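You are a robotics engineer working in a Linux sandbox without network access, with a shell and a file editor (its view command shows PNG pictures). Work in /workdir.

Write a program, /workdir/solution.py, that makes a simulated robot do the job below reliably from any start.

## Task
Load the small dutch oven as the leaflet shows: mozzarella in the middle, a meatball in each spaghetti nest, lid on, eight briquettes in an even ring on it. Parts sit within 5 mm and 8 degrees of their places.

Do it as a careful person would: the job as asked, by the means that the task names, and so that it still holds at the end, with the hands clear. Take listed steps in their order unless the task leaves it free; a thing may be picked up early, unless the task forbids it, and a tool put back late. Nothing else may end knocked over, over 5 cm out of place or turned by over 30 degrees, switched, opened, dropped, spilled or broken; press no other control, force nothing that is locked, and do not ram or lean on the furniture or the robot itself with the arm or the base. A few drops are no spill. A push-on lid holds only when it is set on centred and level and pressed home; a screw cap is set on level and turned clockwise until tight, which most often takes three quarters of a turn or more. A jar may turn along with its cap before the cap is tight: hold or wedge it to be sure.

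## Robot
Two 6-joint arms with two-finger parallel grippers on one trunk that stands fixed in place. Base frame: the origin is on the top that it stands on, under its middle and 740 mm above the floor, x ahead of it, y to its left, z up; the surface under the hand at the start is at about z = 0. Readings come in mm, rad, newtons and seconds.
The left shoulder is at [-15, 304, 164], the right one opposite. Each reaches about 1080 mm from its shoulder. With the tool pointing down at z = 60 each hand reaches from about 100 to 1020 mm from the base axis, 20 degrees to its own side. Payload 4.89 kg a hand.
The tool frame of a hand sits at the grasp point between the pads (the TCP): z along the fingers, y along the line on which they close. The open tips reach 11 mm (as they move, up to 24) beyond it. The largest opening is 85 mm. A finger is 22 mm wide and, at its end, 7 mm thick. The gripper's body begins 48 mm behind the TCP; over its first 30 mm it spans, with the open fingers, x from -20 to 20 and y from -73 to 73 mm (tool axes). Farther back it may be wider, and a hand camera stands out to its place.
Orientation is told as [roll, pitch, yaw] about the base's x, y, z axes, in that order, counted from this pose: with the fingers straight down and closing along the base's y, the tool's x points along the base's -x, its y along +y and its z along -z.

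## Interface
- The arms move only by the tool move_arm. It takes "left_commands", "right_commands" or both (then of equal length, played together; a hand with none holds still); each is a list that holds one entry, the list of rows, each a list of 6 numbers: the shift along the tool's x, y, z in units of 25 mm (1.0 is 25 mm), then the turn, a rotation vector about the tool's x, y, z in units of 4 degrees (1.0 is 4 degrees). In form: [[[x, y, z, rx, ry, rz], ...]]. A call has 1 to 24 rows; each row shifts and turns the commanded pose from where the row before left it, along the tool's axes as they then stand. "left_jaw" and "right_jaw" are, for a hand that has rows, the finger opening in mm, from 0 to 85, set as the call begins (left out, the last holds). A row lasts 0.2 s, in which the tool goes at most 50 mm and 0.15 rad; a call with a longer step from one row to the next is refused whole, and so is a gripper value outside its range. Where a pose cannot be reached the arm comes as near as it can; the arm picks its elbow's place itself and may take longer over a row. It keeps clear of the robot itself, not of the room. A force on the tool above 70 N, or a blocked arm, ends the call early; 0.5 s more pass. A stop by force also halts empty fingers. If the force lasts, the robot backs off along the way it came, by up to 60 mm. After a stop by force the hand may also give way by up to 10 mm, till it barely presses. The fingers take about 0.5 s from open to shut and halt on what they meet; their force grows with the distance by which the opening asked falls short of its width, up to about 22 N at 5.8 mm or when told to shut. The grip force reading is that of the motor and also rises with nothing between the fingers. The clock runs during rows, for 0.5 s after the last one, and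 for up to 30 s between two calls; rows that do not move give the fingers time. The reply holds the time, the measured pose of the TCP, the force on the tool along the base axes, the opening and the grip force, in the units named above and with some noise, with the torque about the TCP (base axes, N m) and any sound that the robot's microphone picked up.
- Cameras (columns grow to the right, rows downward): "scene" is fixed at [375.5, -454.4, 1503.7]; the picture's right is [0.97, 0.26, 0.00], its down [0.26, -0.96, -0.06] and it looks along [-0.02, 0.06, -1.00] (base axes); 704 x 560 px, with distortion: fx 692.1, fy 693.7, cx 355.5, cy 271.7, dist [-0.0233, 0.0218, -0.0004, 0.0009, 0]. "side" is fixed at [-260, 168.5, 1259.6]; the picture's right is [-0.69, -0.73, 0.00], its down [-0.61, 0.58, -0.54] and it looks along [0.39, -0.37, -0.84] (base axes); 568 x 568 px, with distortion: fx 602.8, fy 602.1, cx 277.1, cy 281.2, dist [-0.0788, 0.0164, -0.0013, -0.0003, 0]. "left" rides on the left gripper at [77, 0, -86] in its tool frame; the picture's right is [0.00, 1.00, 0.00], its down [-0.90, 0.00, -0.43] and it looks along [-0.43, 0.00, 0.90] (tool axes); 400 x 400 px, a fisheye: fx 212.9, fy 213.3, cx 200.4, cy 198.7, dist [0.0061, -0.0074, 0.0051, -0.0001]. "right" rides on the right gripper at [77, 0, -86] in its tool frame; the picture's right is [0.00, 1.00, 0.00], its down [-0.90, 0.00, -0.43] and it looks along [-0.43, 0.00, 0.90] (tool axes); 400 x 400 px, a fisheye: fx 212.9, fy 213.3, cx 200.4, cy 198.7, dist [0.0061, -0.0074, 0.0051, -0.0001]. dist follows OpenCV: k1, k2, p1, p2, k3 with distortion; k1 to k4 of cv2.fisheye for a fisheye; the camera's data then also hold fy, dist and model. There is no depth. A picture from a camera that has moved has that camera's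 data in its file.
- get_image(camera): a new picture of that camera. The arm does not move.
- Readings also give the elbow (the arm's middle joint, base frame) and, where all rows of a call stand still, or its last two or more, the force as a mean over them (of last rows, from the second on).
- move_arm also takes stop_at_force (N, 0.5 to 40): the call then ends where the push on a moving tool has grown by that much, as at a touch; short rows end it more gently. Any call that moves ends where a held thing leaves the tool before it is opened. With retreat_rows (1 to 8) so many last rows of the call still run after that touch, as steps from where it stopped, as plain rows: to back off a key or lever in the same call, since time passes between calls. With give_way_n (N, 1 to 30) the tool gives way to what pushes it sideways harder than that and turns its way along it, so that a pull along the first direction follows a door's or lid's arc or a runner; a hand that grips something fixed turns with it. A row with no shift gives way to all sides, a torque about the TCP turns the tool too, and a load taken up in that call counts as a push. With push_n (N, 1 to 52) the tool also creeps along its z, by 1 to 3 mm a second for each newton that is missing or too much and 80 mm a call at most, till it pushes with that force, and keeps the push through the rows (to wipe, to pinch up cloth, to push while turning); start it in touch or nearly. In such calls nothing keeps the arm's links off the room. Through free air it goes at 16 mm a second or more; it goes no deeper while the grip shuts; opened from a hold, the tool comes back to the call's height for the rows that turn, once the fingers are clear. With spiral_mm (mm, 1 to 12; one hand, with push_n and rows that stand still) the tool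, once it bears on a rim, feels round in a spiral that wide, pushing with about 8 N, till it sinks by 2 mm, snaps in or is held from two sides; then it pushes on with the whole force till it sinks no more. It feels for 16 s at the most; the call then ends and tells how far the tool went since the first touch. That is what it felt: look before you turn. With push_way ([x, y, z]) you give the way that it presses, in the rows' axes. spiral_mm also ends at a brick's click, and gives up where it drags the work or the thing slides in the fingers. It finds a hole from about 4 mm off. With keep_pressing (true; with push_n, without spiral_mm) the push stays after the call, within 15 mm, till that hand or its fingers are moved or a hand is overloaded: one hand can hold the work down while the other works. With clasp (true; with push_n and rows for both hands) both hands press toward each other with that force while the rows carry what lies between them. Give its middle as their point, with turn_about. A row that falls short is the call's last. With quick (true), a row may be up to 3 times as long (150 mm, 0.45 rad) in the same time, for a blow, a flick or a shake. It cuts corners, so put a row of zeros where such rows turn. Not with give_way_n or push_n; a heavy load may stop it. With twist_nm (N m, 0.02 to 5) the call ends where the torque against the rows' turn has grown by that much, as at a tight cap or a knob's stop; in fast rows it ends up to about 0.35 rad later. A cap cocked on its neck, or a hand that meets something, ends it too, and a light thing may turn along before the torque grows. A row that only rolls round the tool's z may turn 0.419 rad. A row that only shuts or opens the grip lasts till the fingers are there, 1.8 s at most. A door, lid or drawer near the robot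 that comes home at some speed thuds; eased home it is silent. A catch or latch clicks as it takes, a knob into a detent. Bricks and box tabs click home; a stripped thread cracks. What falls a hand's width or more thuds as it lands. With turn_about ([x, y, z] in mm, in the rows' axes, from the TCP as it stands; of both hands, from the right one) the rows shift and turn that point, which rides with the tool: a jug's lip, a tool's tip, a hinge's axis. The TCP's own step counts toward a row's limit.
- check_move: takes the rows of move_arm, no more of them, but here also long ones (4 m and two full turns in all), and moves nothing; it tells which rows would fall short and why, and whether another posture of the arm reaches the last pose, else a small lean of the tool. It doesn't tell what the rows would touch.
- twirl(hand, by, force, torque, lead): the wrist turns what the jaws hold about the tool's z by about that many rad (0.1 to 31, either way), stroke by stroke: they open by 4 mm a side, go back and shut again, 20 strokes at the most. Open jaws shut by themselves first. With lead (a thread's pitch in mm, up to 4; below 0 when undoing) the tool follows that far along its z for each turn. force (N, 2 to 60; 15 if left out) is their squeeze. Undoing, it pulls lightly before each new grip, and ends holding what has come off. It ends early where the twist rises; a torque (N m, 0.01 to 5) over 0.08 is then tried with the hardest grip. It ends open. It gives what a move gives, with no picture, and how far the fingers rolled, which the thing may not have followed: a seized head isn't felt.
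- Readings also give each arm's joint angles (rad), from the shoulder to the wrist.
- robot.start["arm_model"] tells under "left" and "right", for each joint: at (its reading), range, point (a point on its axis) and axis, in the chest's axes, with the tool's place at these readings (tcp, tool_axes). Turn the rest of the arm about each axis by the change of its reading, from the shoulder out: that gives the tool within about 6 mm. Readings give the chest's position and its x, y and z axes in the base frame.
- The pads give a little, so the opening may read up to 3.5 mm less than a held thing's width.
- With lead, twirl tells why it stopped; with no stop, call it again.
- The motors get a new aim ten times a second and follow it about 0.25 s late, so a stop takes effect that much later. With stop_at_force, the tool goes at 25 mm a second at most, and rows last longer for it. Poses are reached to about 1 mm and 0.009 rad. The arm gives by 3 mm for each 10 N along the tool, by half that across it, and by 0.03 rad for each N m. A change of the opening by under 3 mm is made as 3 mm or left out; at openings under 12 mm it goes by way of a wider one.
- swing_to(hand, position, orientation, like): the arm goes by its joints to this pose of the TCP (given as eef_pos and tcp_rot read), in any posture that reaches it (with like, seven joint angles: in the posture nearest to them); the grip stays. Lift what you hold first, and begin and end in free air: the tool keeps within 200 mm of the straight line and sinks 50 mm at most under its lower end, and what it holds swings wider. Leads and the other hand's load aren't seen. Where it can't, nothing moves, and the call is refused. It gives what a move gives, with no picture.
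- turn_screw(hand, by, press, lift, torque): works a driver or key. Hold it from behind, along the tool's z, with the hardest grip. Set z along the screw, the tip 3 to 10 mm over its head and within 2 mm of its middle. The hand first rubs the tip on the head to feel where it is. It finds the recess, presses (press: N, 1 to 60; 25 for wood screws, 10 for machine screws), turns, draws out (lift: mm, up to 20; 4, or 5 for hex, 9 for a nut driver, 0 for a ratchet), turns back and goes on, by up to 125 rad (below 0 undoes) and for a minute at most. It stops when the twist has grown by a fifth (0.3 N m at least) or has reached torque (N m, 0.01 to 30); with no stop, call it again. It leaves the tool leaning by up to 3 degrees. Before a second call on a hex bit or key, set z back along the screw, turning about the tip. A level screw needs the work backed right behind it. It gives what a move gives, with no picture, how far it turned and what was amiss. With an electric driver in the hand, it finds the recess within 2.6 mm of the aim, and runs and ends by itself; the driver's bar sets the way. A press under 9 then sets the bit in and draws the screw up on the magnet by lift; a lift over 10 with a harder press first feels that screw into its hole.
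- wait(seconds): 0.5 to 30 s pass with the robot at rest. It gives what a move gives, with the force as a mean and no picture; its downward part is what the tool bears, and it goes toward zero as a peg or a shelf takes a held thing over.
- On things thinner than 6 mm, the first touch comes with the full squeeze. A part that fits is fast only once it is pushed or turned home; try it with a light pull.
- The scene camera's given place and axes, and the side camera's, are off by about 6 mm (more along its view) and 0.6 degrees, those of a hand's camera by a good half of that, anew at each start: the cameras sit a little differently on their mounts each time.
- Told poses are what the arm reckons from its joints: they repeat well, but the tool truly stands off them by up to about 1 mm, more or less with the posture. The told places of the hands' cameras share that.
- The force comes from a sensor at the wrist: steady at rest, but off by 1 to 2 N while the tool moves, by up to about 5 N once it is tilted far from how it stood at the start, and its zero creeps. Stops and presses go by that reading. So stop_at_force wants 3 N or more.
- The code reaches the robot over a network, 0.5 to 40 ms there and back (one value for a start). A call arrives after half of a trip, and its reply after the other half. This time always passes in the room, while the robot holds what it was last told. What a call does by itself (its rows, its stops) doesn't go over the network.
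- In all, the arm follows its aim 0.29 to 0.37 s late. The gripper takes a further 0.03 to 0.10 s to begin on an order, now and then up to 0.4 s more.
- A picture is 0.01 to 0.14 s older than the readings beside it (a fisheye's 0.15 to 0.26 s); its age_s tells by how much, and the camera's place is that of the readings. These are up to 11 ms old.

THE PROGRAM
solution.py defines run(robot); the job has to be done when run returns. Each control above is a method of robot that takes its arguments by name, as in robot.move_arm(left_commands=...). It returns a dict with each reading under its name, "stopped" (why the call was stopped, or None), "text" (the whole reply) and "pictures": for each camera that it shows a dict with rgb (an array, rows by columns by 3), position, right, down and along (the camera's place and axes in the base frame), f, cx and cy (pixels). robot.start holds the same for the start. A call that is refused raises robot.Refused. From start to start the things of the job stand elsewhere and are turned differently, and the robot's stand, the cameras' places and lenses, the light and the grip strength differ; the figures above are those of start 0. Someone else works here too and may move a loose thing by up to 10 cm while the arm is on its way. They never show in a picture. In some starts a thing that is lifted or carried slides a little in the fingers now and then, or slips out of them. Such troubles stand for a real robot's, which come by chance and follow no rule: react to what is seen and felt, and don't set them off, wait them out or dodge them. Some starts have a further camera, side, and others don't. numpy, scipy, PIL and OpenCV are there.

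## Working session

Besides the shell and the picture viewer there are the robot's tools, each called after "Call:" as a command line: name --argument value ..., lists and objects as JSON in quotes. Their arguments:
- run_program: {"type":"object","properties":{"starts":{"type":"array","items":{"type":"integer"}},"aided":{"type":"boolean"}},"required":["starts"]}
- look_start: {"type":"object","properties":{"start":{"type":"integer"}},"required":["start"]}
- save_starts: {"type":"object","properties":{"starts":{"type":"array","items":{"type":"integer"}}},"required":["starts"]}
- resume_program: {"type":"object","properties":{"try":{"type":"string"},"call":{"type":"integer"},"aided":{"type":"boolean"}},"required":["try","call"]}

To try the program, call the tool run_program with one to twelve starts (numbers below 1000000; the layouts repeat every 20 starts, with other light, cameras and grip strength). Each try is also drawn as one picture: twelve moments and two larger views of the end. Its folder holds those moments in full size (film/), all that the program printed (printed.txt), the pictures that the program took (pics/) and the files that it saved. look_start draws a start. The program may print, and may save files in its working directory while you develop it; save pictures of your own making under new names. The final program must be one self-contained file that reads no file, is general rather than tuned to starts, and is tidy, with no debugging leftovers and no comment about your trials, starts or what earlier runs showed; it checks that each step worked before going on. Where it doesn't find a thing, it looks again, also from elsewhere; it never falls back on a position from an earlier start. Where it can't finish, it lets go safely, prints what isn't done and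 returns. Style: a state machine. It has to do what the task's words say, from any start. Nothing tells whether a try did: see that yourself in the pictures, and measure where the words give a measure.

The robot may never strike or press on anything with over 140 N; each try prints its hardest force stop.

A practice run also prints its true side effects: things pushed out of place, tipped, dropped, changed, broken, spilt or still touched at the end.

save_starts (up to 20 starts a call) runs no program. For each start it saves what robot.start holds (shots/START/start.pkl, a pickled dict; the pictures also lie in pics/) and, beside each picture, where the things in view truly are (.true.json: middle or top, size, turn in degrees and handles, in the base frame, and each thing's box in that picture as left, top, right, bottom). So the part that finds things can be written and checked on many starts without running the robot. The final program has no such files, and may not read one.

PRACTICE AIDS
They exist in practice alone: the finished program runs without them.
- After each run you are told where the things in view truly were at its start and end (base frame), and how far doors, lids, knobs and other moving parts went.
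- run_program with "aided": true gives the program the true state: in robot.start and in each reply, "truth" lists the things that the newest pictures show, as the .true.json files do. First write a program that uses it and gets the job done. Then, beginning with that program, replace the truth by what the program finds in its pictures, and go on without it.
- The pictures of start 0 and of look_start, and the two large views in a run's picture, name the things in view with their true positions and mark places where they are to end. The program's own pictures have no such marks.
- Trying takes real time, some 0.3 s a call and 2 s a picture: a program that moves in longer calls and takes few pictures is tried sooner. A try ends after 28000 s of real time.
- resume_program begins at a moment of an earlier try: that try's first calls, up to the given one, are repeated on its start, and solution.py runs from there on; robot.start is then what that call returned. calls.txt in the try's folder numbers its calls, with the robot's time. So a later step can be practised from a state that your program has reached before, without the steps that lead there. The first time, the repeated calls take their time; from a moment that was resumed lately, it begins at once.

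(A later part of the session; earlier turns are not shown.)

```bash
cd /workdir/dev; cat p_job.py
```

```text
# ---------------------------------------------------------------- the job

class State(Enum):
    SURVEY = auto()    # find the oven and the leaflet
    MEASURE = auto()   # measure the oven's place and turn, and the mount of the hand's camera
    INSPECT = auto()   # look at the oven and take up the first step that isn't done
    SEARCH = auto()    # look round for the thing that the step needs
    APPROACH = auto()  # choose the thing and the arm, and look closely
    DRAG = auto()      # pull the lid to where its handle can be taken
    TURN = auto()      # roll a nest that lies upside down back on to its foot
    PICK = auto()
    PLACE = auto()
    RECOVER = auto()   # get clear after a snag
    FINISH = auto()
    END = auto()


PLAN = ([(MOZZARELLA, 0, 0)]
        + [(kind, NEST_RING, turn * DEG) for kind in (NEST, MEATBALL) for turn in (0, 120, 240)]
        + [(LID, 0, 90 * DEG)]
        + [(BRIQUETTE, BRIQUETTE_RING, turn * DEG) for turn in (225, 180, 270, 135, 315, 90, 0, 45)])
LID_STEP = 7
MOST_TRIES, MOST_SNAGS, MOST_STATES = 9, 30, 400
TIGHT, LOOSE = (3.0, 6 * DEG), (4.5, 7.5 * DEG)  # how far off a part may seem, at first and later
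AWKWARD = 5                                      # the cost of a grip above which the lid is dragged first


class Job:
    def __init__(self, robot):
        self.robot, self.room = robot, Room()
        self.arm, other = (Arm(robot, side, self.room) for side in ("right", "left"))
        self.arm.other, other.other = other, self.arm
        self.done = set()        # the steps of the plan that were seen to be done
        self.tries = Counter()
        self.snags = 0
        self.step = None
        self.goal = None         # where the thing of the present step is to go
        self.sure = False        # whether the oven has been measured since the last grip
        self.thing = None
        self.close_view = None
        self.lost_oven = False
        self.held = None         # the grip and the lean, while the thing is in the hand
        self.vacated = []        # spots from which things were taken
        self.troubles = []       # arms and places at which a grip has failed
        self.hints = []          # places at which a thing was lost

    def run(self):
        state, count = State.SURVEY, 0
        while state is not State.END:
            count += 1
            if count > MOST_STATES or self.snags > MOST_SNAGS:
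                state = State.FINISH
            try:
                state = getattr(self, state.name.lower())()
            except (Snag, self.robot.Refused) as snag:
                print(f"{state.name.lower()}: {snag}")
                self.snags += 1
                state = {State.SURVEY: State.FINISH, State.FINISH: State.END}.get(state, State.RECOVER)

    # ------------------------------------------------------------ states

    def survey(self):
        room, arms = self.room, (self.arm, self.arm.other)
        pictures = self.robot.start["pictures"]
        hands = [View(pictures[arm.side], arm.opening) for arm in arms]
        for _ in range(4):
            place = find_oven(hands + [View(pictures[name]) for name in ("scene", "side") if name in pictures])
            if place is not None:
                hands.sort(key=lambda view: apart(view.place, place))
                room.leaflet = find_leaflet(hands[0], place) or find_leaflet(hands[1], place)
            if room.leaflet:
                break
            for arm in arms:
                arm.rise(70)
            hands, pictures = [arm.view() for arm in arms], self.robot.get_image(camera="scene")["pictures"]
        else:
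            raise Snag("the oven and the leaflet don't show")
        fit = fit_rings(hands[:1], OVEN_RINGS, place)
        room.oven = Spot(fit[0] if fit else place)
        room.ground = [[*room.oven.place[:2], 130]] + [[*arm.chain.shoulder[:2], 150] for arm in arms]
        for arm in arms:
            arm.choose_rest()
        return State.MEASURE

    def measure(self):
        room, views = self.room, []
        if not self.held:
            self.use(self.arm_to_see(room.oven.place + UP * RIM_Z, 190))
        arm, self.sure = self.arm, False
        calibrate = arm.mount is None
        for distance, aside in ((340, 0), (190, 0), (250, 70), (250, -70)) if calibrate else ((300, 0), (215, 0)):
            views.append(arm.look_at(room.oven.place + [0, aside, (self.level() + RIM_Z) / 2], distance))
            fit = self.fit_oven(views, room.oven.place, calibrate)
            if fit is None and self.spot_oven(views[-1]):
                return State.INSPECT
            if fit is None:
                raise Snag("the oven isn't where it was")
            self.move_oven(fit[0], room.oven.yaw)
        self.move_oven(fit[0], room.oven.yaw + wrap(find_ears(views, fit[0]) - room.oven.yaw, math.pi))
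        self.sure, self.lost_oven = True, False
        if calibrate:
            arm.mount = fit[2]
            for view in views:
                self.scan(view, room.oven.place, 480, renew=False)
        return State.PLACE if self.held else State.INSPECT

    def inspect(self):
        room = self.room
        self.use(self.arm_to_see(room.oven.place + UP * RIM_Z, 190))
        if self.arm.mount is None or (self.lost_oven and not self.lid_astray()):
            return State.MEASURE
        view = self.arm.look_at(room.oven.place + UP * self.level(), 215)
        if self.lid_astray():
            if not any(self.see_lid(view, place) for place in [room.lid().place, *spot_lids(view, room.lid().place, 130)]):
                room.things.remove(room.lid())
                raise Snag("the lid isn't on the oven")
        elif fit := self.sight_oven(view):
            self.move_oven(fit[0], room.oven.yaw)
        else:
            return State.MEASURE
        self.scan(view, room.oven.place, RIM_RADIUS)
        checked = {LID_STEP, None}
        while (step := self.open_step()) not in checked and self.tries[step]:
            checked.add(step)
            goal = self.goal_of(step)
            self.scan(self.arm.look_at(goal.middle, 175), goal.place, 45)
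        return self.take_up(step)

    def search(self):
        room, kind, visited = self.room, self.goal.kind, []
        kin = [thing.place for thing in room.things if thing.kind in FOOD and kind in FOOD and not room.on_oven(thing)]
        round_oven = [room.oven.place + [x, y, 0] for y in (250, -250, 0, 480, -480) for x in (-120, 120)]
        for distance in (330, 230):
            for point in self.hints[::-1] + kin + round_oven:
                if any(apart(point, place) < 90 and distance == far for place, far in visited):
                    continue
                visited.append((point, distance))
                try:
                    self.arm = self.arm_to_see(at_height(point, 0), distance)
                    self.arm.other.park()
                    self.scan(self.arm.look_at(at_height(point, 0), distance), point, distance)
                except Snag as snag:
                    print(f"search: {snag}")
                if self.spares():
                    return State.APPROACH
        print(f"No {kind.name} is to be found.")
        return State.FINISH

    def approach(self):
        room = self.room
        if not self.spares():
            return State.SEARCH
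        arm, thing = self.choose(self.spares())
        self.use(arm)
        if arm.mount is None:
            return State.MEASURE
        self.close_view = arm.look_at(thing.middle, 230 if thing.kind is LID else 180)
        self.scan(self.close_view, thing.place, 130)
        self.thing = room.nearest(thing.kind, thing.place, 15)
        if self.thing is None:
            self.hints.append(thing.place)
            return State.APPROACH
        if self.thing.overturned and room.on_oven(self.thing):
            self.goal = self.free_spot(NEST)
        elif self.thing.overturned:
            return State.TURN
        elif thing.kind is LID and not room.covered() and arm.best_grip(self.thing, self.goal)[0].min() > AWKWARD:
            return State.DRAG
        return State.PICK

    def drag(self):
        arm, lid = self.arm, self.thing
        cost, pose, shift = arm.best_drag(lid, self.goal)
        if cost >= arm.best_grip(lid, self.goal)[0].min():
            return State.PICK
        arm.jaws(0)
        arm.go(pose, np.zeros(()), HOVER)
        if arm.slide(pose, 5, touch=6):
            raise Snag("the fingers met something on their way to the lid's rim")
        slack = shift / length(shift) * 6
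        arm.slide(pose + np.r_[shift + slack, 0, 0], 8)
        lid.place = lid.place + shift
        arm.slide(pose + np.r_[shift, 0, 0], 4)
        arm.clear_off()
        arm.jaws(85)
        return State.APPROACH

    def turn(self):
        arm, nest, grip = self.arm, self.thing, NEST.grips[0]
        self.tries[self.step] += 1
        self.troubles.append((arm, nest.place))
        sweeps, costs = arm.sweeps(nest, grip)
        arm.jaws(grip.opened)
        first, last = sweeps[arm.go(sweeps[:, 0], costs, HOVER, nest)]
        on_edge = NEST.radius - NEST.height / 2
        for before, after in ((0, on_edge), (on_edge, 0)):
            if arm.slide(raised(first, before), 2.5, touch=6):
                raise Snag("the fingers met something on their way to the nest")
            arm.jaws(grip.shut)
            if not arm.holds(grip):
                raise Snag("the fingers missed the nest")
            arm.slide(raised(first, 30), 5)
            arm.slide(raised(last, 30), 5)
            arm.slide(raised(last, after - 1), 1.5, touch=4)
            arm.jaws(grip.released)
        self.let_go(grip.opened)
        return State.APPROACH

    def pick(self):
        arm, thing = self.arm, self.thing
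        self.tries[self.step] += 1
        self.troubles.append((arm, thing.place))
        cost, takes, grip = arm.best_grip(thing, self.goal)
        arm.jaws(grip.opened)
        turn, lean = np.unravel_index(arm.go(takes, cost, HOVER, thing), cost.shape)
        views = [self.close_view, arm.view()]
        seen = fit_lid(views, thing.place) if thing.kind is LID else fit_part(views, thing, sink=3)
        if seen is None or apart(seen.place, thing.place) > (10 if seen.tilt and thing.kind is LID else 4):
            raise Snag(f"the {thing.kind.name} isn't where it was")
        thing.place = seen.place
        pose = grip_poses(thing, grip, grip.turns, LEANS)[turn, lean]
        if arm.slide(raised(pose, 22), 5, touch=5) or arm.slide(pose, 2.5, touch=5):
            raise Snag(f"the fingers met something on their way to the {thing.kind.name}")
        arm.jaws(grip.shut)
        if not arm.holds(grip):
            raise Snag(f"the fingers missed the {thing.kind.name}")
        self.troubles.pop()
        self.room.things.remove(thing)
        if not self.room.on_oven(thing):
            self.vacated.append(replace(thing))
        self.held, self.sure, arm.load, arm.looks = (grip, LEANS[lean]), False, thing.kind, []
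        arm.rise(HOVER)
        return State.PLACE

    def place(self):
        arm, goal, (grip, lean) = self.arm, self.goal, self.held
        hover = max(RIM_Z + 25 - goal.place[2], 50) if self.room.on_oven(goal) else HOVER
        puts = grip_poses(goal, grip, grip.turns, np.array([lean]))[:, 0]
        pose = puts[arm.go(puts, arm.cost(puts, grip.released, WAY_UP, load=goal.kind), hover)]
        view = arm.view()
        if not arm.holds(grip):
            raise Snag(f"the {goal.kind.name} is no longer in the hand")
        if self.room.on_oven(goal):
            if goal.kind is LID:
                lid = fit_lid([view], goal.place + UP * hover)
                if self.tries[self.step] < 4 and not (lid and apart(lid.place, goal.place) < 5.5 and lid.tilt < 5 * DEG):
                    raise Snag("the lid has shifted in the fingers")
            elif not (self.sure or self.sight_oven(view)):
                return State.MEASURE
        if not arm.slide(raised(pose, 12), 5, touch=6):
            arm.slide(raised(pose, -3 if goal.kind is LID else -0.5), 1, touch=9 if goal.kind is LID else 3.5)
        if arm.pose[2] - pose[2] > 12 and self.room.on_oven(goal):
            raise Snag(f"the {goal.kind.name} met something above its place")
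        self.let_go(grip.released)
        self.room.add(replace(goal))
        return State.INSPECT

    def recover(self):
        arm = self.arm
        arm.read(self.robot.wait(seconds=0.5))
        if arm.load and arm.holds(self.held[0]):
            arm.clear_off()
            self.goal = self.free_spot(arm.load)
            return State.PLACE
        lost, place = self.held, at_height(arm.pose, 0)
        if lost or arm.opening < 80:
            self.let_go(min(arm.opening + 5, 85))
        if lost:
            self.hints.append(place)
            self.scan(arm.look_at(place, 330), place, 330)
        return State.INSPECT

    def finish(self):
        arm = self.arm
        missing = Counter(kind.name for step, (kind, _, _) in enumerate(PLAN) if step not in self.done)
        print("Not done: " + ", ".join(f"{count} x {name}" for name, count in missing.items()) if missing
              else "The oven is loaded.")
        if arm.load:
            arm.slide(raised(arm.pose, -arm.pose[2]), 2.5, touch=4)
            self.let_go(self.held[0].released)
        if self.room.oven:
            arm.park()
        return State.END

    # ------------------------------------------------------------ deciding

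    def goal_of(self, step):
        (kind, radius, turn), oven = PLAN[step], self.room.oven
        if kind is LID:
            return Spot(oven.place + UP * LID_SEAT, oven.yaw + turn, LID)
        middle = (oven.place + self.room.lid().place) / 2 if kind is BRIQUETTE and self.room.covered() else oven.place
        return self.room.stand(kind, middle + heading(oven.yaw + turn) * radius, oven.yaw + turn)

    def thing_on(self, step):
        """The thing that sits as a step wants it, if there is one."""
        goal = self.goal_of(step)
        settled = step in self.done or self.tries[step] > 2 or goal.kind in (MEATBALL, LID)
        reach, turn = LOOSE if settled else TIGHT
        thing = self.room.nearest(goal.kind, goal.place, reach)
        if (thing and abs(thing.place[2] - goal.place[2]) < 2 and thing.tilt < turn
                and not (goal.kind.period and abs(wrap(thing.yaw - goal.yaw, goal.kind.period)) > turn)):
            return thing
        return None

    def open_step(self):
        """Notes which steps are done, and gives the first that isn't."""
        hidden = self.done & set(range(LID_STEP)) if self.room.covered() else set()
        self.done = hidden | {step for step in range(len(PLAN)) if self.thing_on(step)}
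        return min(set(range(len(PLAN))) - self.done, default=None)

    def take_up(self, step):
        """Sets the goal: the step's own, or a free spot for what is in its way."""
        room, self.step = self.room, step
        if step is None or self.tries[step] >= MOST_TRIES:
            return State.FINISH
        self.goal = self.goal_of(step)
        in_the_way = [room.lid()] if room.covered() and step <= LID_STEP else [
            thing for thing in self.strays() if thing.kind is not self.goal.kind
            and apart(thing.place, self.goal.place) < thing.kind.radius + self.goal.kind.radius + 8]
        if in_the_way:
            self.goal = self.free_spot(in_the_way[0].kind)
        return State.APPROACH

    def strays(self):
        """The things in or on the oven that don't sit as they should."""
        placed = [self.thing_on(step) for step in self.done]
        return [thing for thing in self.room.things if self.room.on_oven(thing) and thing not in placed
                and not (self.room.covered() and thing.place[2] < RIM_Z / 2)]

    def spares(self):
        """The things that could be taken to the goal; one that lies astray in the oven comes first."""
        strays = [thing for thing in self.strays() if thing.kind is self.goal.kind]
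        if strays or not self.room.on_oven(self.goal):
            return sorted(strays, key=lambda thing: apart(thing.place, self.goal.place))[:1]
        return [thing for thing in self.room.things if thing.kind is self.goal.kind and not self.room.on_oven(thing)]

    def free_spot(self, kind):
        """A spot off the oven where a thing can be put down."""
        for spot in self.vacated:
            if spot.kind is kind and all(apart(spot.place, thing.place) > kind.radius + thing.kind.radius
                                         for thing in self.room.things if not self.room.on_oven(thing)):
                return replace(spot, axis=UP)
        raise Snag(f"there is no free spot for the {kind.name}")

    def effort(self, arm, thing):
        """The cost of an arm's best way to deal with a thing."""
        if thing.overturned and not self.room.on_oven(thing):
            return arm.sweeps(thing, NEST.grips[0])[1].min() + 3
        cost = arm.best_grip(thing, self.goal)[0].min()
        if thing.kind is LID and cost > AWKWARD and not self.room.covered():
            return min(cost, arm.best_drag(thing, self.goal)[0])
        return cost

    def choose(self, things):
        """The arm and the thing that make the easiest grip."""
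        options = []
        for arm in (self.arm, self.arm.other):
            for thing in sorted(things, key=lambda thing: apart(thing.place, self.goal.place)):
                cost = min(self.effort(arm, thing), 30) + 2 * (arm is not self.arm)
                cost += 3 * sum(by is arm and apart(place, thing.place) < 15 for by, place in self.troubles)
                if cost < 2.5:
                    return arm, thing
                options.append((cost, arm, thing))
        return min(options, key=lambda option: option[0])[1:]

    def arm_to_see(self, point, distance):
        for arm in (self.arm, self.arm.other):
            if np.isfinite(arm.lookouts(point, distance)[1]).any():
                return arm
        raise Snag("neither hand can look there")

    # ------------------------------------------------------------ acting

    def use(self, arm):
        self.arm = arm
        arm.other.park()

    def let_go(self, opening):
        self.held = self.arm.load = None
        self.arm.jaws(opening)
        self.arm.clear_off()
        self.arm.jaws(85)

    # ------------------------------------------------------------ seeing

    def level(self):
        """The height of what shows from above in the middle of the oven."""
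        return LID_SEAT + LID_FACE if self.room.covered() else SAUCE_Z

    def fit_oven(self, views, rough, calibrate=False):
        """Fits the oven's rim and sauce, or the lid once that is on."""
        if LID_STEP not in self.done:
            return fit_rings(views, OVEN_RINGS, at_height(rough, 0), calibrate=calibrate)
        seat = self.room.lid().place - self.room.oven.place
        fit = fit_rings(views, LID_RINGS, at_height(rough, 0) + seat, calibrate=calibrate)
        return fit and (fit[0] - seat, *fit[1:])

    def sight_oven(self, view):
        """The oven's fit in a view, if it shows where it was."""
        fit = self.fit_oven([view], self.room.oven.place)
        return fit if fit and apart(fit[0], self.room.oven.place) < 3 else None

    def move_oven(self, place, yaw):
        """Notes where the oven stands; what is in it, and a goal on it, go along."""
        room, oven = self.room, self.room.oven
        turn = Rotation.from_rotvec(UP * (yaw - oven.yaw))
        for spot in room.things + ([self.goal] if self.goal else []):
            if room.on_oven(spot):
                spot.place, spot.yaw = at_height(place, 0) + turn.apply(spot.place - oven.place), spot.yaw + yaw - oven.yaw
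        oven.place, oven.yaw = at_height(place, 0), yaw
        room.ground[0][:2] = place[:2]

    def spot_oven(self, view):
        """Notes the rough place at which a view shows the oven. True if, instead, it shows the
        lid lying astray on it."""
        room, self.lost_oven = self.room, True
        lids = spot_lids(view, room.oven.place + UP * LID_SEAT, 130)
        for guess in lids if LID_STEP in self.done else [find_oven([view])]:
            if guess is not None and (fit := self.fit_oven([view], guess, self.arm.mount is None)):
                self.move_oven(fit[0], room.oven.yaw)
                return False
        return not (room.lid() or self.held) and any(self.see_lid(view, place) for place in lids)

    def lid_astray(self):
        return self.room.covered() and LID_STEP not in self.done

    def see_lid(self, view, rough):
        lid = fit_lid([view], rough)
        if lid:
            self.room.things = [thing for thing in self.room.things if thing.kind is not LID]
            self.room.add(lid)
        return lid

    def scan(self, view, centre, reach, renew=True):
        """Notes the things that a view shows within reach of a place. To renew is to trust
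        the view more than what was known."""
        room = self.room
        if not room.covered() and (renew or not room.lid()):
            lids = [place for place in spot_lids(view, at_height(centre, 0), reach)
                    if apart(place, room.oven.place) > SAUCE_RADIUS + LID_RADIUS - 10 and not room.hides(view.place, place)]
            if not any(self.see_lid(view, place) for place in lids) and (lid := room.nearest(LID, centre, reach / 2)):
                room.things.remove(lid)
        for kind in (*FOOD, BRIQUETTE):
            found = []
            for level in {TRAY_Z, self.level()} if reach > RIM_RADIUS else {self.level()}:
                for rough in spot_parts(view, kind, at_height(centre, level), reach):
                    rough = room.stand(kind, rough.place, rough.yaw)
                    spot = abs(rough.place[2] - level) < 15 and fit_part([view], rough)
                    if (spot and not room.hides(view.place, spot.middle)
                            and all(apart(spot.place, other.place) > 1.5 * kind.radius for other in found)):
                        found.append(spot)
            for thing in [thing for thing in room.things if thing.kind is kind]:
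                again = [spot for spot in found if apart(spot.place, thing.place) < 1.5 * kind.radius]
                gone = apart(thing.place, centre) < reach - 10 and room.shows(view, thing)
                if renew and (again or gone):
                    room.things.remove(thing)
                else:
                    found = [spot for spot in found if spot not in again]
            for spot in found:
                room.add(spot)


def run(robot):
    Job(robot).run()
```

```bash
cd /workdir/dev; cat p_arm.py p_room.py p_move.py
```

```text
# ---------------------------------------------------------------- the arms' geometry

UPPER_ARM, FOREARM, WRIST_SIDE, WRIST_LINK, WRIST_TO_TCP = 425.0, 392.0, 134.0, 100.0, 242.0
DRUM_OFFSET, DRUM_RADIUS = 132.0, 87.0


def hand_balls(opening):
    """Balls [x, y, z, radius] in the tool's axes that cover the gripper and its camera."""
    half, tip = opening / 2, tip_reach(opening)
    balls = [[0, 0, -z, 42] for z in (92, 125, 165)] + [[80, 0, -92, 21], [86, 0, -106, 24], [60, 0, -125, 18]]
    for side in (-1, 1):
        balls += [[0, side * 18, -68, 24], [0, side * (36 + half * 0.38), -66, 22],
                  [0, side * (half + 15), -40, 17], [0, side * (half + 7), -16, 12]]
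        balls += [[x, side * (half + 3.5), tip - 3.5, 3.5] for x in (-7.5, 0, 7.5)]
        balls += [[x, side * (half + 6), tip - 21, 7] for x in (-4, 4)]
    return np.array(balls, float)


def load_balls(kind):
    """Balls, from the TCP and along the base's axes, that cover a thing in the hand."""
    if kind is LID:
        return np.array([[*(way[:2] * 95), -41, 13] for way in AROUND[::5]] + [[0, 0, -41, 13]])
    return np.array([[0.0, 0, -15, 22]] if kind else np.zeros((0, 4)))


def gap_between(balls, others):
    """Smallest gap, for each pose, between two sets of balls."""
    balls, others = balls.astype(np.float32)[:, :, None], others.astype(np.float32)[:, None]
    square = sum((balls[..., axis] - others[..., axis]) ** 2 for axis in range(3))
    return (np.sqrt(square) - balls[..., 3] - others[..., 3]).min((1, 2))


class Chain:
    """Inverse kinematics of one arm, and the balls that cover its links."""

    def __init__(self, shoulder):
        self.shoulder = shoulder
        self.sign = 1.0 if shoulder[1] < 0 else -1.0

    def to_polar(self, poses):
        """[swivel, reach and height of the wrist, yaw against the swivel, lean]."""
        wrist = poses[..., :3] - WRIST_TO_TCP * tool_axes(poses)[..., 2] - self.shoulder
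        reach = np.sqrt(np.maximum(length(wrist[..., :2]) ** 2 - WRIST_SIDE ** 2, 1.0))
        swivel = wrap(np.arctan2(wrist[..., 1], wrist[..., 0]) - self.sign * np.arctan2(WRIST_SIDE, reach))
        return np.stack([swivel, reach, wrist[..., 2], wrap(poses[..., 3] - swivel), poses[..., 4]], -1)

    def from_polar(self, polar):
        swivel = polar[..., 0]
        wrist = (self.shoulder + heading(swivel) * polar[..., 1, None] + UP * polar[..., 2, None]
                 + heading(swivel + self.sign * math.pi / 2) * WRIST_SIDE)
        poses = np.concatenate([wrist, (swivel + polar[..., 3])[..., None], polar[..., 4:]], -1)
        poses[..., :3] += WRIST_TO_TCP * tool_axes(poses)[..., 2]
        return poses

    def posture(self, poses, tool, load):
        """For each pose the balls of the links and those of the tool and its load, and how far the
        arm is, in mm or like measure, from the limits of the joints and from meeting itself."""
        axes, polar = tool_axes(poses), self.to_polar(poses)
        out, side = heading(polar[:, 0]), heading(polar[:, 0] + self.sign * math.pi / 2)
        wrist = poses[:, :3] - WRIST_TO_TCP * axes[..., 2]
        link = self.sign * np.cross(axes[..., 2], side)
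        spread = length(link)
        link = link / np.maximum(spread, 1e-6)[:, None]
        fore_end = wrist - WRIST_LINK * link - WRIST_SIDE * side
        far, high = np.sum((fore_end - self.shoulder) * out, -1), fore_end[:, 2] - self.shoulder[2]
        span = np.hypot(far, high)
        inner = (UPPER_ARM ** 2 + span ** 2 - FOREARM ** 2) / (2 * UPPER_ARM * span)
        lift = np.arctan2(far, high) - np.arccos(np.clip(inner, -1, 1))
        elbow = self.shoulder + UPPER_ARM * (out * np.sin(lift)[:, None] + UP * np.cos(lift)[:, None])
        roll = np.arctan2(np.sum(axes[..., 2] * np.cross(-link, axes[..., 0]), -1), np.sum(-link * axes[..., 0], -1))
        fore = fore_end - elbow
        bend = wrap(np.arctan2(np.sum(fore * out, -1), fore[:, 2])
                    + np.arctan2(link[:, 2], np.sum(link * out, -1)) - 1.8)

        def rod(start, end, radius, count):
            centres = start[:, None] + (end - start)[:, None] * np.linspace(0, 1, count)[:, None]
            return np.concatenate([centres, np.full((len(poses), count, 1), radius)], -1)

        top = np.broadcast_to(self.shoulder, elbow.shape)
        column = rod(top - 130 * UP, top, 75, 3)
        upper = rod(top + DRUM_OFFSET * side, elbow + DRUM_OFFSET * side, DRUM_RADIUS, 10)
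        forearm = rod(elbow + 7 * side, fore_end + 7 * side, 48, 10)
        wrists = np.concatenate([rod(fore_end, fore_end + 127 * side, 48, 4), rod(wrist - 125 * link, wrist, 48, 3),
                                 rod(wrist - 26 * axes[..., 2], wrist + 36 * axes[..., 2], 46, 2)], 1)
        hand = np.concatenate([poses[:, None, :3] + np.einsum("nij,kj->nki", axes, tool[:, :3]),
                               np.broadcast_to(tool[:, 3:], (len(poses), len(tool), 1))], -1)
        hand = np.concatenate([hand, poses[:, None, :4] * [1, 1, 1, 0] + load], 1)
        root = np.concatenate([column, upper], 1)
        ease = np.min([gap_between(wrists, root), gap_between(hand, root) - 18, gap_between(hand, forearm) - 12,
                       span - 150, (800 - span) / 2, polar[:, 1] - 140, 150 * (lift + 1.5), 150 * (spread - 0.3),
                       150 * (2.8 - abs(polar[:, 0])), 150 * (2.95 - abs(roll)), 150 * (2.8 - abs(bend))], 0)
        return np.concatenate([root, forearm, wrists], 1), hand, ease


# ---------------------------------------------------------------- what is known of the room

POLE = np.array([[-10 - 0.2 * z, 0, z + 70, 55] for z in range(0, 700, 50)] + [[35, 0, 70, 48]], float)


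def corner_gap(outside, above):
    """Gap to a body, from how far a point lies beside it and above it."""
    return np.hypot(np.maximum(outside, 0), np.maximum(above, 0)) + np.minimum(np.maximum(outside, above), 0)


def wall_gap(balls, centre, foot, top):
    """Gap to a thin round wall whose section runs from foot to top, both (radius, z)."""
    section, run = np.stack([apart(balls, centre), balls[..., 2] - centre[2]], -1) - foot, np.subtract(top, foot)
    return length(section - np.clip(section @ run / (run @ run), 0, 1)[..., None] * run) - 2.5


@dataclass
class Room:
    oven: Spot = None
    leaflet: Spot = None
    things: list = field(default_factory=list)
    ground: list = field(default_factory=list)  # [x, y, radius] of the patches where the kit was seen

    def gap(self, balls, taken=None):
        """Smallest gap, for each pose, from balls to the room; they may touch what is to be taken."""
        place, ears = self.oven.place, self.oven.yaw + math.pi / 2
        gaps = [balls[..., 2], wall_gap(balls, place, (85, 0), (RIM_RADIUS - 2.5, RIM_Z - 2.5))]
        gaps += [length(balls[..., :3] - place - heading(ears + turn * DEG) * (EAR_REACH - 12) - UP * (EAR_Z - 6)) - 13
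                 for turn in (-7, 7, 173, 187)]
        posts = [(place, SAUCE_RADIUS, SAUCE_Z)]
        for thing in self.things:
            if thing.kind is LID:
                gaps.append(wall_gap(balls, thing.place, (102, 3), (LID_RADIUS - 1.5, LID_EDGE - 2)))
                posts.append((thing.place, 100, thing.place[2] + LID_FACE))
                posts += [(thing.place + heading(thing.yaw) * shift, 8, thing.place[2] + LID_TOP)
                          for shift in (-18, -6, 6, 18) if thing is not taken]
            elif thing is not taken:
                posts.append((thing.place, thing.kind.radius, thing.place[2] + thing.kind.height))
        gaps += [corner_gap(apart(balls, place) - radius, balls[..., 2] - top) for place, radius, top in posts]
        if self.leaflet:
            left, _, face = page_axes(self.leaflet.yaw)
            offset = balls[..., :3] - self.leaflet.place
            beside = np.hypot(np.maximum(abs(offset @ left) - PAGE_WIDTH / 2 - 20, 0), np.maximum(offset @ face - 8, 0))
            gaps.append(corner_gap(beside, offset[..., 2] - PAGE_HEIGHT * math.cos(PAGE_LEAN) - 25))
            gaps.append(PAGE_HEIGHT * math.sin(PAGE_LEAN) + 70 - offset[..., 0])
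        return np.minimum((np.min(gaps, 0) - balls[..., 3]).min(1), gap_between(balls, POLE[None]))

    def beyond(self, balls):
        """How far balls lie outside the ground on which the kit was seen."""
        patches = np.array(self.ground)
        return (apart(balls[:, :, None], patches) - patches[:, 2]).min(2)

    def overhang(self, balls):
        """How far low balls reach out over unknown ground."""
        reach = np.minimum(self.beyond(balls), 3 * (170 - balls[..., 2]) + 2 * balls[..., 3]) + balls[..., 3]
        return np.maximum(reach, 0).max(1)

    def unknown_gap(self, balls):
        """Gap to what may stand on unknown ground: the farther out, the higher it may be."""
        flank = (balls[..., 2] - 2.5 * (self.beyond(balls) - 110)) / 2.7
        return (np.maximum(flank, balls[..., 2] - 280) - balls[..., 3]).min(1)

    def free(self, balls, taken):
        return np.minimum(self.gap(balls, taken), self.unknown_gap(balls))

    def lid(self):
        return next((thing for thing in self.things if thing.kind is LID), None)

    def covered(self):
        return self.lid() is not None and self.lid().place[2] > RIM_Z / 2

    def on_oven(self, spot):
        return apart(spot.place, self.oven.place) < RIM_RADIUS

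    def stand(self, kind, place, yaw=0.0):
        """The spot of a small part that stands on whatever there is at a place."""
        z, brim, lid = TRAY_Z, 0.0, self.lid()
        if lid and apart(place, lid.place) < LID_RADIUS:
            z, brim = lid.place[2] + LID_FACE, lid.place[2] + LID_FACE + 7
        elif kind is MEATBALL and (nest := self.nearest(NEST, place, 12)):
            z, brim = nest.place[2] + NEST_FLOOR, nest.place[2] + NEST.height + 1
        elif apart(place, self.oven.place) < RIM_RADIUS:
            z = SAUCE_Z
        return Spot(at_height(place, z), yaw, kind, brim)

    def nearest(self, kind, place, reach):
        near = [thing for thing in self.things if thing.kind is kind and apart(thing.place, place) < reach]
        return min(near, key=lambda thing: apart(thing.place, place), default=None)

    def add(self, thing):
        self.things.append(thing)
        self.ground.append([*thing.place[:2], thing.kind.radius + 12])

    def shows(self, view, thing):
        """Whether a view has a good sight of where a thing stands."""
        rim = thing.middle + AROUND[::10] * thing.kind.radius
        share = (view.place[2] - RIM_Z) / (view.place[2] - thing.middle[2])
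        through = apart(view.place + (rim - view.place) * share, self.oven.place) < RIM_RADIUS
        hidden = thing.place[2] < RIM_Z / 2 and (through.any() if self.covered() or not self.on_oven(thing) else not through.all())
        steep = apart(view.place, thing.place) < 0.7 * (view.place[2] - thing.middle[2])
        return steep and not hidden and view.sample(view.clear, rim[None])[1].mean() > 0.8

    def hides(self, eye, point):
        """Whether the leaflet, whose drawings look like parts, lies on a line of sight."""
        left, upward, face = page_axes(self.leaflet.yaw)
        before, behind = (eye - self.leaflet.place) @ face, (point - self.leaflet.place) @ face
        hit = eye + (point - eye) * before / (before - behind + 1e-9) - self.leaflet.place
        return before * behind < 0 and abs(hit @ left) < PAGE_WIDTH / 2 + 15 and hit @ upward < PAGE_HEIGHT + 25


# ---------------------------------------------------------------- moving an arm

class Snag(Exception):
    """A step didn't go as it should."""


LEANS = np.array([0, 7, -7, 14, -14, 21, -21, 28, -28, 35, 42, 49]) * DEG
WAY_UP = (0, 15, 35, 60, 85, 115)
HOVER = 35.0             # a hand stops this far above a place, to look and then to feel its way down
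SIGHT_ANGLE = 13 * DEG   # between the tool's z and the line of sight to what is looked at


class Arm:
    """One arm: weighs poses, finds ways between them, moves and takes pictures."""

    def __init__(self, robot, side, room):
        self.robot, self.side, self.room = robot, side, room
        start = robot.start
        shoulder = np.array(start["arm_model"][side]["point"][0]) @ np.array(start["chest axes"])
        self.chain = Chain(shoulder + start["chest position"])
        self.other = None    # the other arm
        self.mount = None    # the camera's correction, once it is measured
        self.load = None     # the kind of thing that is in the hand
        self.looks = []      # what it has looked at since its last grip, and at which yaw
        self.dice = np.random.default_rng(0)
        self.read(start)
        self.rest = self.pose

    def read(self, reply):
        self.axes = Rotation.from_euler("xyz", reply[self.side + "_tcp_rot"]).as_matrix() @ TOOL_DOWN
        self.pose = np.r_[reply[self.side + "_eef_pos"], math.atan2(-self.axes[0, 1], self.axes[1, 1]),
                          math.atan2(self.axes[2, 0], -self.axes[2, 2])]
        self.opening = float(np.clip(reply[self.side + "_gripper_width"], 0, 85))
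        self.squeeze = reply[self.side + "_grasp_force"]
        self.force = np.array(reply[self.side + "_contact_force"])

    # ------------------------------------------------------------ planning

    def gaps(self, poses, opening, load, other_pose):
        """For each pose the arm's ease, its links' gap to the room, and the balls of the hand and of its load."""
        tool = hand_balls(opening)
        links, hand, ease = self.chain.posture(poses, tool, load_balls(load))
        hand, carried = hand[:, :len(tool)], hand[:, len(tool):]
        other = np.concatenate(self.other.chain.posture(other_pose[None], hand_balls(85)[:10], load_balls(None))[:2], 1)
        between = gap_between(np.concatenate([links, hand[:, :10], carried], 1), other) - 20
        return np.minimum(ease, between), self.room.gap(links[:, 3:]) - 6, hand, carried

    def swivel_range(self):
        """The swivels that the shoulder's drum, which sticks out sideways, can get to past the oven."""
        swivels = np.arange(-160, 161) * DEG
        drum = self.chain.shoulder + DRUM_OFFSET * heading(swivels + self.chain.sign * math.pi / 2)
        free = self.room.gap(np.c_[drum, np.full(len(drum), DRUM_RADIUS)][:, None]) > 6
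        stretches, _ = ndimage.label(free)
        own = stretches == stretches[np.argmin(abs(swivels - self.chain.to_polar(self.pose)[0]) + 9 * ~free)]
        return swivels[own].min(), swivels[own].max()

    def cost(self, poses, opening, heights=(0,), taken=None, load=None):
        """How awkward each pose is, and the way up from it; infinite if it can't be had."""
        flat = poses.reshape(-1, 5)
        swivel, (least, most) = self.chain.to_polar(flat)[:, 0], self.swivel_range()
        cost = np.where((swivel < least) | (swivel > most), np.inf, 0.0)
        for height in heights:
            open_ = np.isfinite(cost)
            if open_.any():
                ease, links, hand, _ = self.gaps(raised(flat[open_], height), opening, load, self.other.rest)
                gap = self.room.free(hand, taken)
                tight = np.exp(-np.maximum([ease / 20, links / 12, gap / 3], -1)).T @ [2, 3, 3]
                worse = np.where(np.min([ease, links, gap + 2], 0) < 0, np.inf, tight + self.room.overhang(hand) / 120)
                cost[open_] = np.maximum(cost[open_], worse)
        return cost.reshape(poses.shape[:-1])

    def travel(self, poses):
        """A small cost for the turn of the wrist that it takes to get to each pose."""
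        return abs(self.chain.to_polar(poses)[..., 3] - self.chain.to_polar(self.pose)[3]) / 8

    def steps(self, begin, end, stride):
        """Poses, a row apart, on the way between two that is straight in polar terms."""
        begin, end = self.chain.to_polar(begin), self.chain.to_polar(end)
        change = np.diff(self.chain.from_polar(np.linspace(begin, end, 21)), axis=0) * 20
        rows = max(length(change[:, :3]).max() / stride, length(change[:, 3:]).max() / 0.125,
                   abs(end[0] - begin[0]) / 0.09)
        pace = np.r_[0.5, np.ones(max(math.ceil(rows) - 1, 0)), 0.5]
        return self.chain.from_polar(begin + (end - begin) * (np.cumsum(pace) / pace.sum())[:, None])

    def detours(self, goal, count):
        """The corners of ways to a pose, shortest first: up, across and down at several levels,
        then a number of ways across through poses that are drawn at random."""
        levels = sorted({max(level, min(self.pose[2], goal[2])) for level in (0, 90, 130, 170, 210, 260, 330, 420)})
        ends = np.array([[raised(pose, max(level - pose[2], 0)) for pose in (self.pose, goal)] for level in levels])
        yield from ([self.pose, *pair, goal] for pair in ends)
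        least, most = self.swivel_range()
        ends = self.chain.to_polar(ends[self.dice.integers(len(ends), size=count)])
        drawn = self.dice.uniform([least, 250, 200, -2.8, -0.3], [most, 700, 620, 2.8, 0.8], (count, 2, 5))
        vias = np.choose(self.dice.integers(3, size=drawn.shape), [ends[:, :1], ends[:, 1:], drawn])
        ways = np.concatenate([ends[:, :1], vias, ends[:, 1:]], 1)
        lengths = length(np.diff(ways, axis=1) * [500, 1, 1, 150, 150]).sum(1) + ways[:, 0, 2] + ways[:, -1, 2]
        yield from ([self.pose, *self.chain.from_polar(way), goal] for way in ways[np.argsort(lengths)])

    def routes(self, goal, taken, count):
        """The rows' poses of the ways to a pose that clear the room. They keep a wider margin
        away from their ends, and may lead out of a tight place but not further into it."""
        for corners in self.detours(goal, count):
            path = np.concatenate([self.pose[None]] + [self.steps(begin, end, 30 if self.load else 42) for begin, end
                                                       in zip(corners, corners[1:]) if length(end - begin) > 1e-6])
            aside = np.min([apart(path, end) + 150 * length(wrap(path[:, 3:] - end[3:])) for end in (self.pose, goal)], 0)
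            ease, links, *balls = self.gaps(path, self.opening, self.load, self.other.pose)
            slack = np.array([ease, links, self.room.free(np.concatenate(balls, 1), taken) - np.minimum(aside - 3, 15)])
            if np.all(slack >= np.minimum(np.maximum.accumulate(slack, 1), 0) - 1):
                yield path

    # ------------------------------------------------------------ moving

    def rows(self, poses):
        """Rows for move_arm that lead through poses from the measured one."""
        places, axes = np.vstack([self.pose[:3], poses[:, :3]]), np.concatenate([self.axes[None], tool_axes(poses)])
        shifts = np.einsum("nij,ni->nj", axes[:-1], np.diff(places, axis=0))
        turns = Rotation.from_matrix(np.einsum("nij,nik->njk", axes[:-1], axes[1:])).as_rotvec()
        return np.c_[shifts / 25, turns / (4 * DEG)].tolist()

    def send(self, rows, **options):
        """Plays rows. True if they ended at a touch that was asked for."""
        for first in range(0, len(rows), 24):
            reply = self.robot.move_arm(**{self.side + "_commands": [rows[first:first + 24]]}, **options)
            self.read(reply)
            stopped = reply["stopped"] or ""
            if "left the tool" in stopped:
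                self.load = None
            if "as was asked" in stopped:
                return True
            if stopped or "out of reach" in reply["text"]:
                raise Snag(stopped or "the arm fell short of a pose")
        return False

    def reachable(self, path):
        sparse = path[np.unique(np.linspace(0, len(path) - 1, 24).round().astype(int))]
        try:
            return "short" not in self.robot.check_move(**{self.side + "_commands": [self.rows(sparse)]})["text"]
        except self.robot.Refused:
            return True

    def go(self, poses, costs, hover=0.0, taken=None):
        """Goes to, or hovers over, the best of the poses to which there is a way; gives its index."""
        poses, costs = poses.reshape(-1, 5), (costs + self.travel(poses)).ravel()
        best = np.argsort(costs)[:min(8, np.isfinite(costs).sum())]
        for index, count in [(index, 0) for index in best] + [(index, 400) for index in best[:3]]:
            for path in islice(self.routes(raised(poses[index], hover), taken, count), 12 if count else 2):
                if self.reachable(np.vstack([path, poses[index]])):
                    self.send(self.rows(np.vstack([path[1:], path[-1], path[-1]])))
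                    return index
        raise Snag("there is no free way for the " + self.side + " arm")

    def slide(self, pose, stride, touch=None):
        """Goes straight to a near pose. True if it ended early at a touch of that many newtons."""
        change = np.r_[pose[:3] - self.pose[:3], wrap(pose[3:] - self.pose[3:])]
        count = max(math.ceil(length(change[:3]) / stride), math.ceil(length(change[3:]) / 0.03), 1)
        poses = self.pose + change * np.minimum(np.arange(1, count + 2) / count, 1)[:, None]
        return self.send(self.rows(poses), **({"stop_at_force": touch} if touch else {}))

    def rise(self, height):
        self.slide(raised(self.pose, height), 10)

    def clear_off(self):
        """Rises clear of small parts, and of the oven's rim if that is near."""
        near = apart(self.pose, self.room.oven.place) < RIM_RADIUS + 70
        height = max(min(HOVER + 10, 250 - self.pose[2]), (RIM_Z + 55) * near - self.pose[2])
        if height > 0:
            self.rise(height)

    def jaws(self, opening):
        self.send([[0.0] * 6] * 4, **{self.side + "_jaw": float(opening)})

    def holds(self, grip):
        return self.squeeze > 0.7 and abs(self.opening - grip.width) < 5

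    def park(self):
        if length(self.pose[:3] - self.rest[:3]) > 15:
            self.choose_rest()
            self.go(self.rest, np.zeros(()))

    def choose_rest(self):
        """A high pose, swung as far to the arm's own side as the oven lets it."""
        least, most = self.swivel_range()
        swivel = np.clip(-60 * DEG * self.chain.sign, least + 8 * DEG, most - 8 * DEG)
        self.rest = self.chain.from_polar(np.array([swivel, 340, 510, 0, 0]))

    # ------------------------------------------------------------ looking

    def view(self):
        picture = self.robot.get_image(camera=self.side)["pictures"][self.side]
        return View(picture, self.opening, np.zeros(6) if self.mount is None else self.mount)

    def lookouts(self, point, distance):
        """Poses that show a point from about a distance, with their costs. Nearly above it is best,
        and a side from which it has just been seen is avoided."""
        yaws, slants, farther = np.meshgrid(ANY_TURN, np.array([0, -13, 12, -26, 24, 36, 48]) * DEG, [1, 1.2, 1.5])
        poses = np.zeros((*yaws.shape, 5))
        poses[..., 3], poses[..., 4] = yaws, SIGHT_ANGLE + slants
        sight = distance * farther[..., None] * [-math.sin(SIGHT_ANGLE), 0, math.cos(SIGHT_ANGLE)]
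        poses[..., :3] = point - np.einsum("...ij,...j->...i", tool_axes(poses), CAMERA_IN_TOOL + sight)
        costs = self.cost(poses, self.opening, load=self.load) + (slants / (14 * DEG)) ** 2 + 6 * (farther - 1)
        for seen, yaw in self.looks:
            costs += (apart(seen, point) < 30) * 3 * np.exp(-(wrap(yaws - yaw) / (60 * DEG)) ** 2)
        return poses, costs

    def look_at(self, point, distance):
        self.go(*self.lookouts(point, distance))
        self.looks.append((point, self.pose[3]))
        return self.view()

    def best_grip(self, thing, goal):
        """The best grip for a thing: the cost of its poses, with the best way to put it on the goal."""
        options = []
        for rank, grip in enumerate(thing.kind.grips):
            takes, puts = (grip_poses(spot, grip, grip.turns, LEANS) for spot in (thing, goal))
            cost = self.cost(takes, grip.opened, WAY_UP, thing, thing.kind) + (LEANS / (25 * DEG)) ** 2 + rank
            useful = np.isfinite(cost).any(0)
            cost[:, useful] += self.cost(puts[:, useful], grip.released, WAY_UP, thing, thing.kind).min(0)
            options.append((cost, takes, grip))
        return min(options, key=lambda option: option[0].min())

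    def sweeps(self, nest, grip):
        """Pairs of poses, a quarter turn apart, that hold a nest by its middle, with their costs."""
        poses = np.zeros((len(ANY_TURN), 3, 7, 5))
        poses[..., 3] = np.array(ANY_TURN)[:, None, None]
        poses[..., 4] = (np.array([[45], [55], [65]]) - np.linspace(0, 90, 7)) * DEG
        poses[..., :3] = nest.middle + 1.5 * UP - tool_axes(poses)[..., 2] * (tip_reach(grip.width) - 3)
        ends = poses[:, :, ::6]
        return ends.reshape(-1, 2, 5), np.maximum(self.cost(ends, grip.opened, WAY_UP, nest).max(2),
                                                  self.cost(poses, grip.released, (10, 30), nest).max(2)).ravel()

    def best_drag(self, lid, goal):
        """The best way to pull the lid towards the leaflet by its rim: a cost that includes
        the grip afterwards, the pose of the shut fingers inside the rim, and the shift."""
        options, home = [(np.inf, None, None)], lid.place
        others = replace(self.room, things=[thing for thing in self.room.things if thing is not lid])
        rim = np.c_[AROUND[::3] * (LID_RADIUS - 8), np.full(len(AROUND[::3]), 8)]
        for way in ANY_TURN:
            poses = np.zeros((5, 4, 5))
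            poses[..., 3], poses[..., 4] = way + np.arange(-60, 61, 30)[:, None] * DEG, np.array([0, 14, 25, 35]) * DEG
            poses[..., :3] = home + heading(way) * (LID_RINGS[0].radius - 21) - tool_axes(poses)[..., 2] * tip_reach(0)
            poses[..., 2] += LID_FACE + 3 + 11 * np.sin(poses[..., 4])
            cost = self.cost(poses, 0, WAY_UP) + (poses[..., 4] / (35 * DEG)) ** 2
            for shift in heading(way) * np.arange(35, 180, 35)[:, None]:
                lid.place = home + shift
                lifted = rim + np.c_[lid.place + UP * np.array([[24], [60], [95]]), np.zeros(3)][:, None]
                if (np.isinf(cost).all() or others.gap(lifted).min() < 10
                        or apart(lid.place, self.chain.shoulder) < LID_RADIUS + 90
                        or apart(lid.place, others.leaflet.place) > apart(home, others.leaflet.place)):
                    break
                cost = np.maximum(cost, self.cost(poses + np.r_[shift, 0, 0], 0, WAY_UP))
                options.append((cost.min() / 3 + length(shift) / 150 + self.best_grip(lid, goal)[0].min(),
                                poses[np.unravel_index(cost.argmin(), cost.shape)], shift))
            lid.place = home
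        return min(options, key=lambda option: option[0])
```

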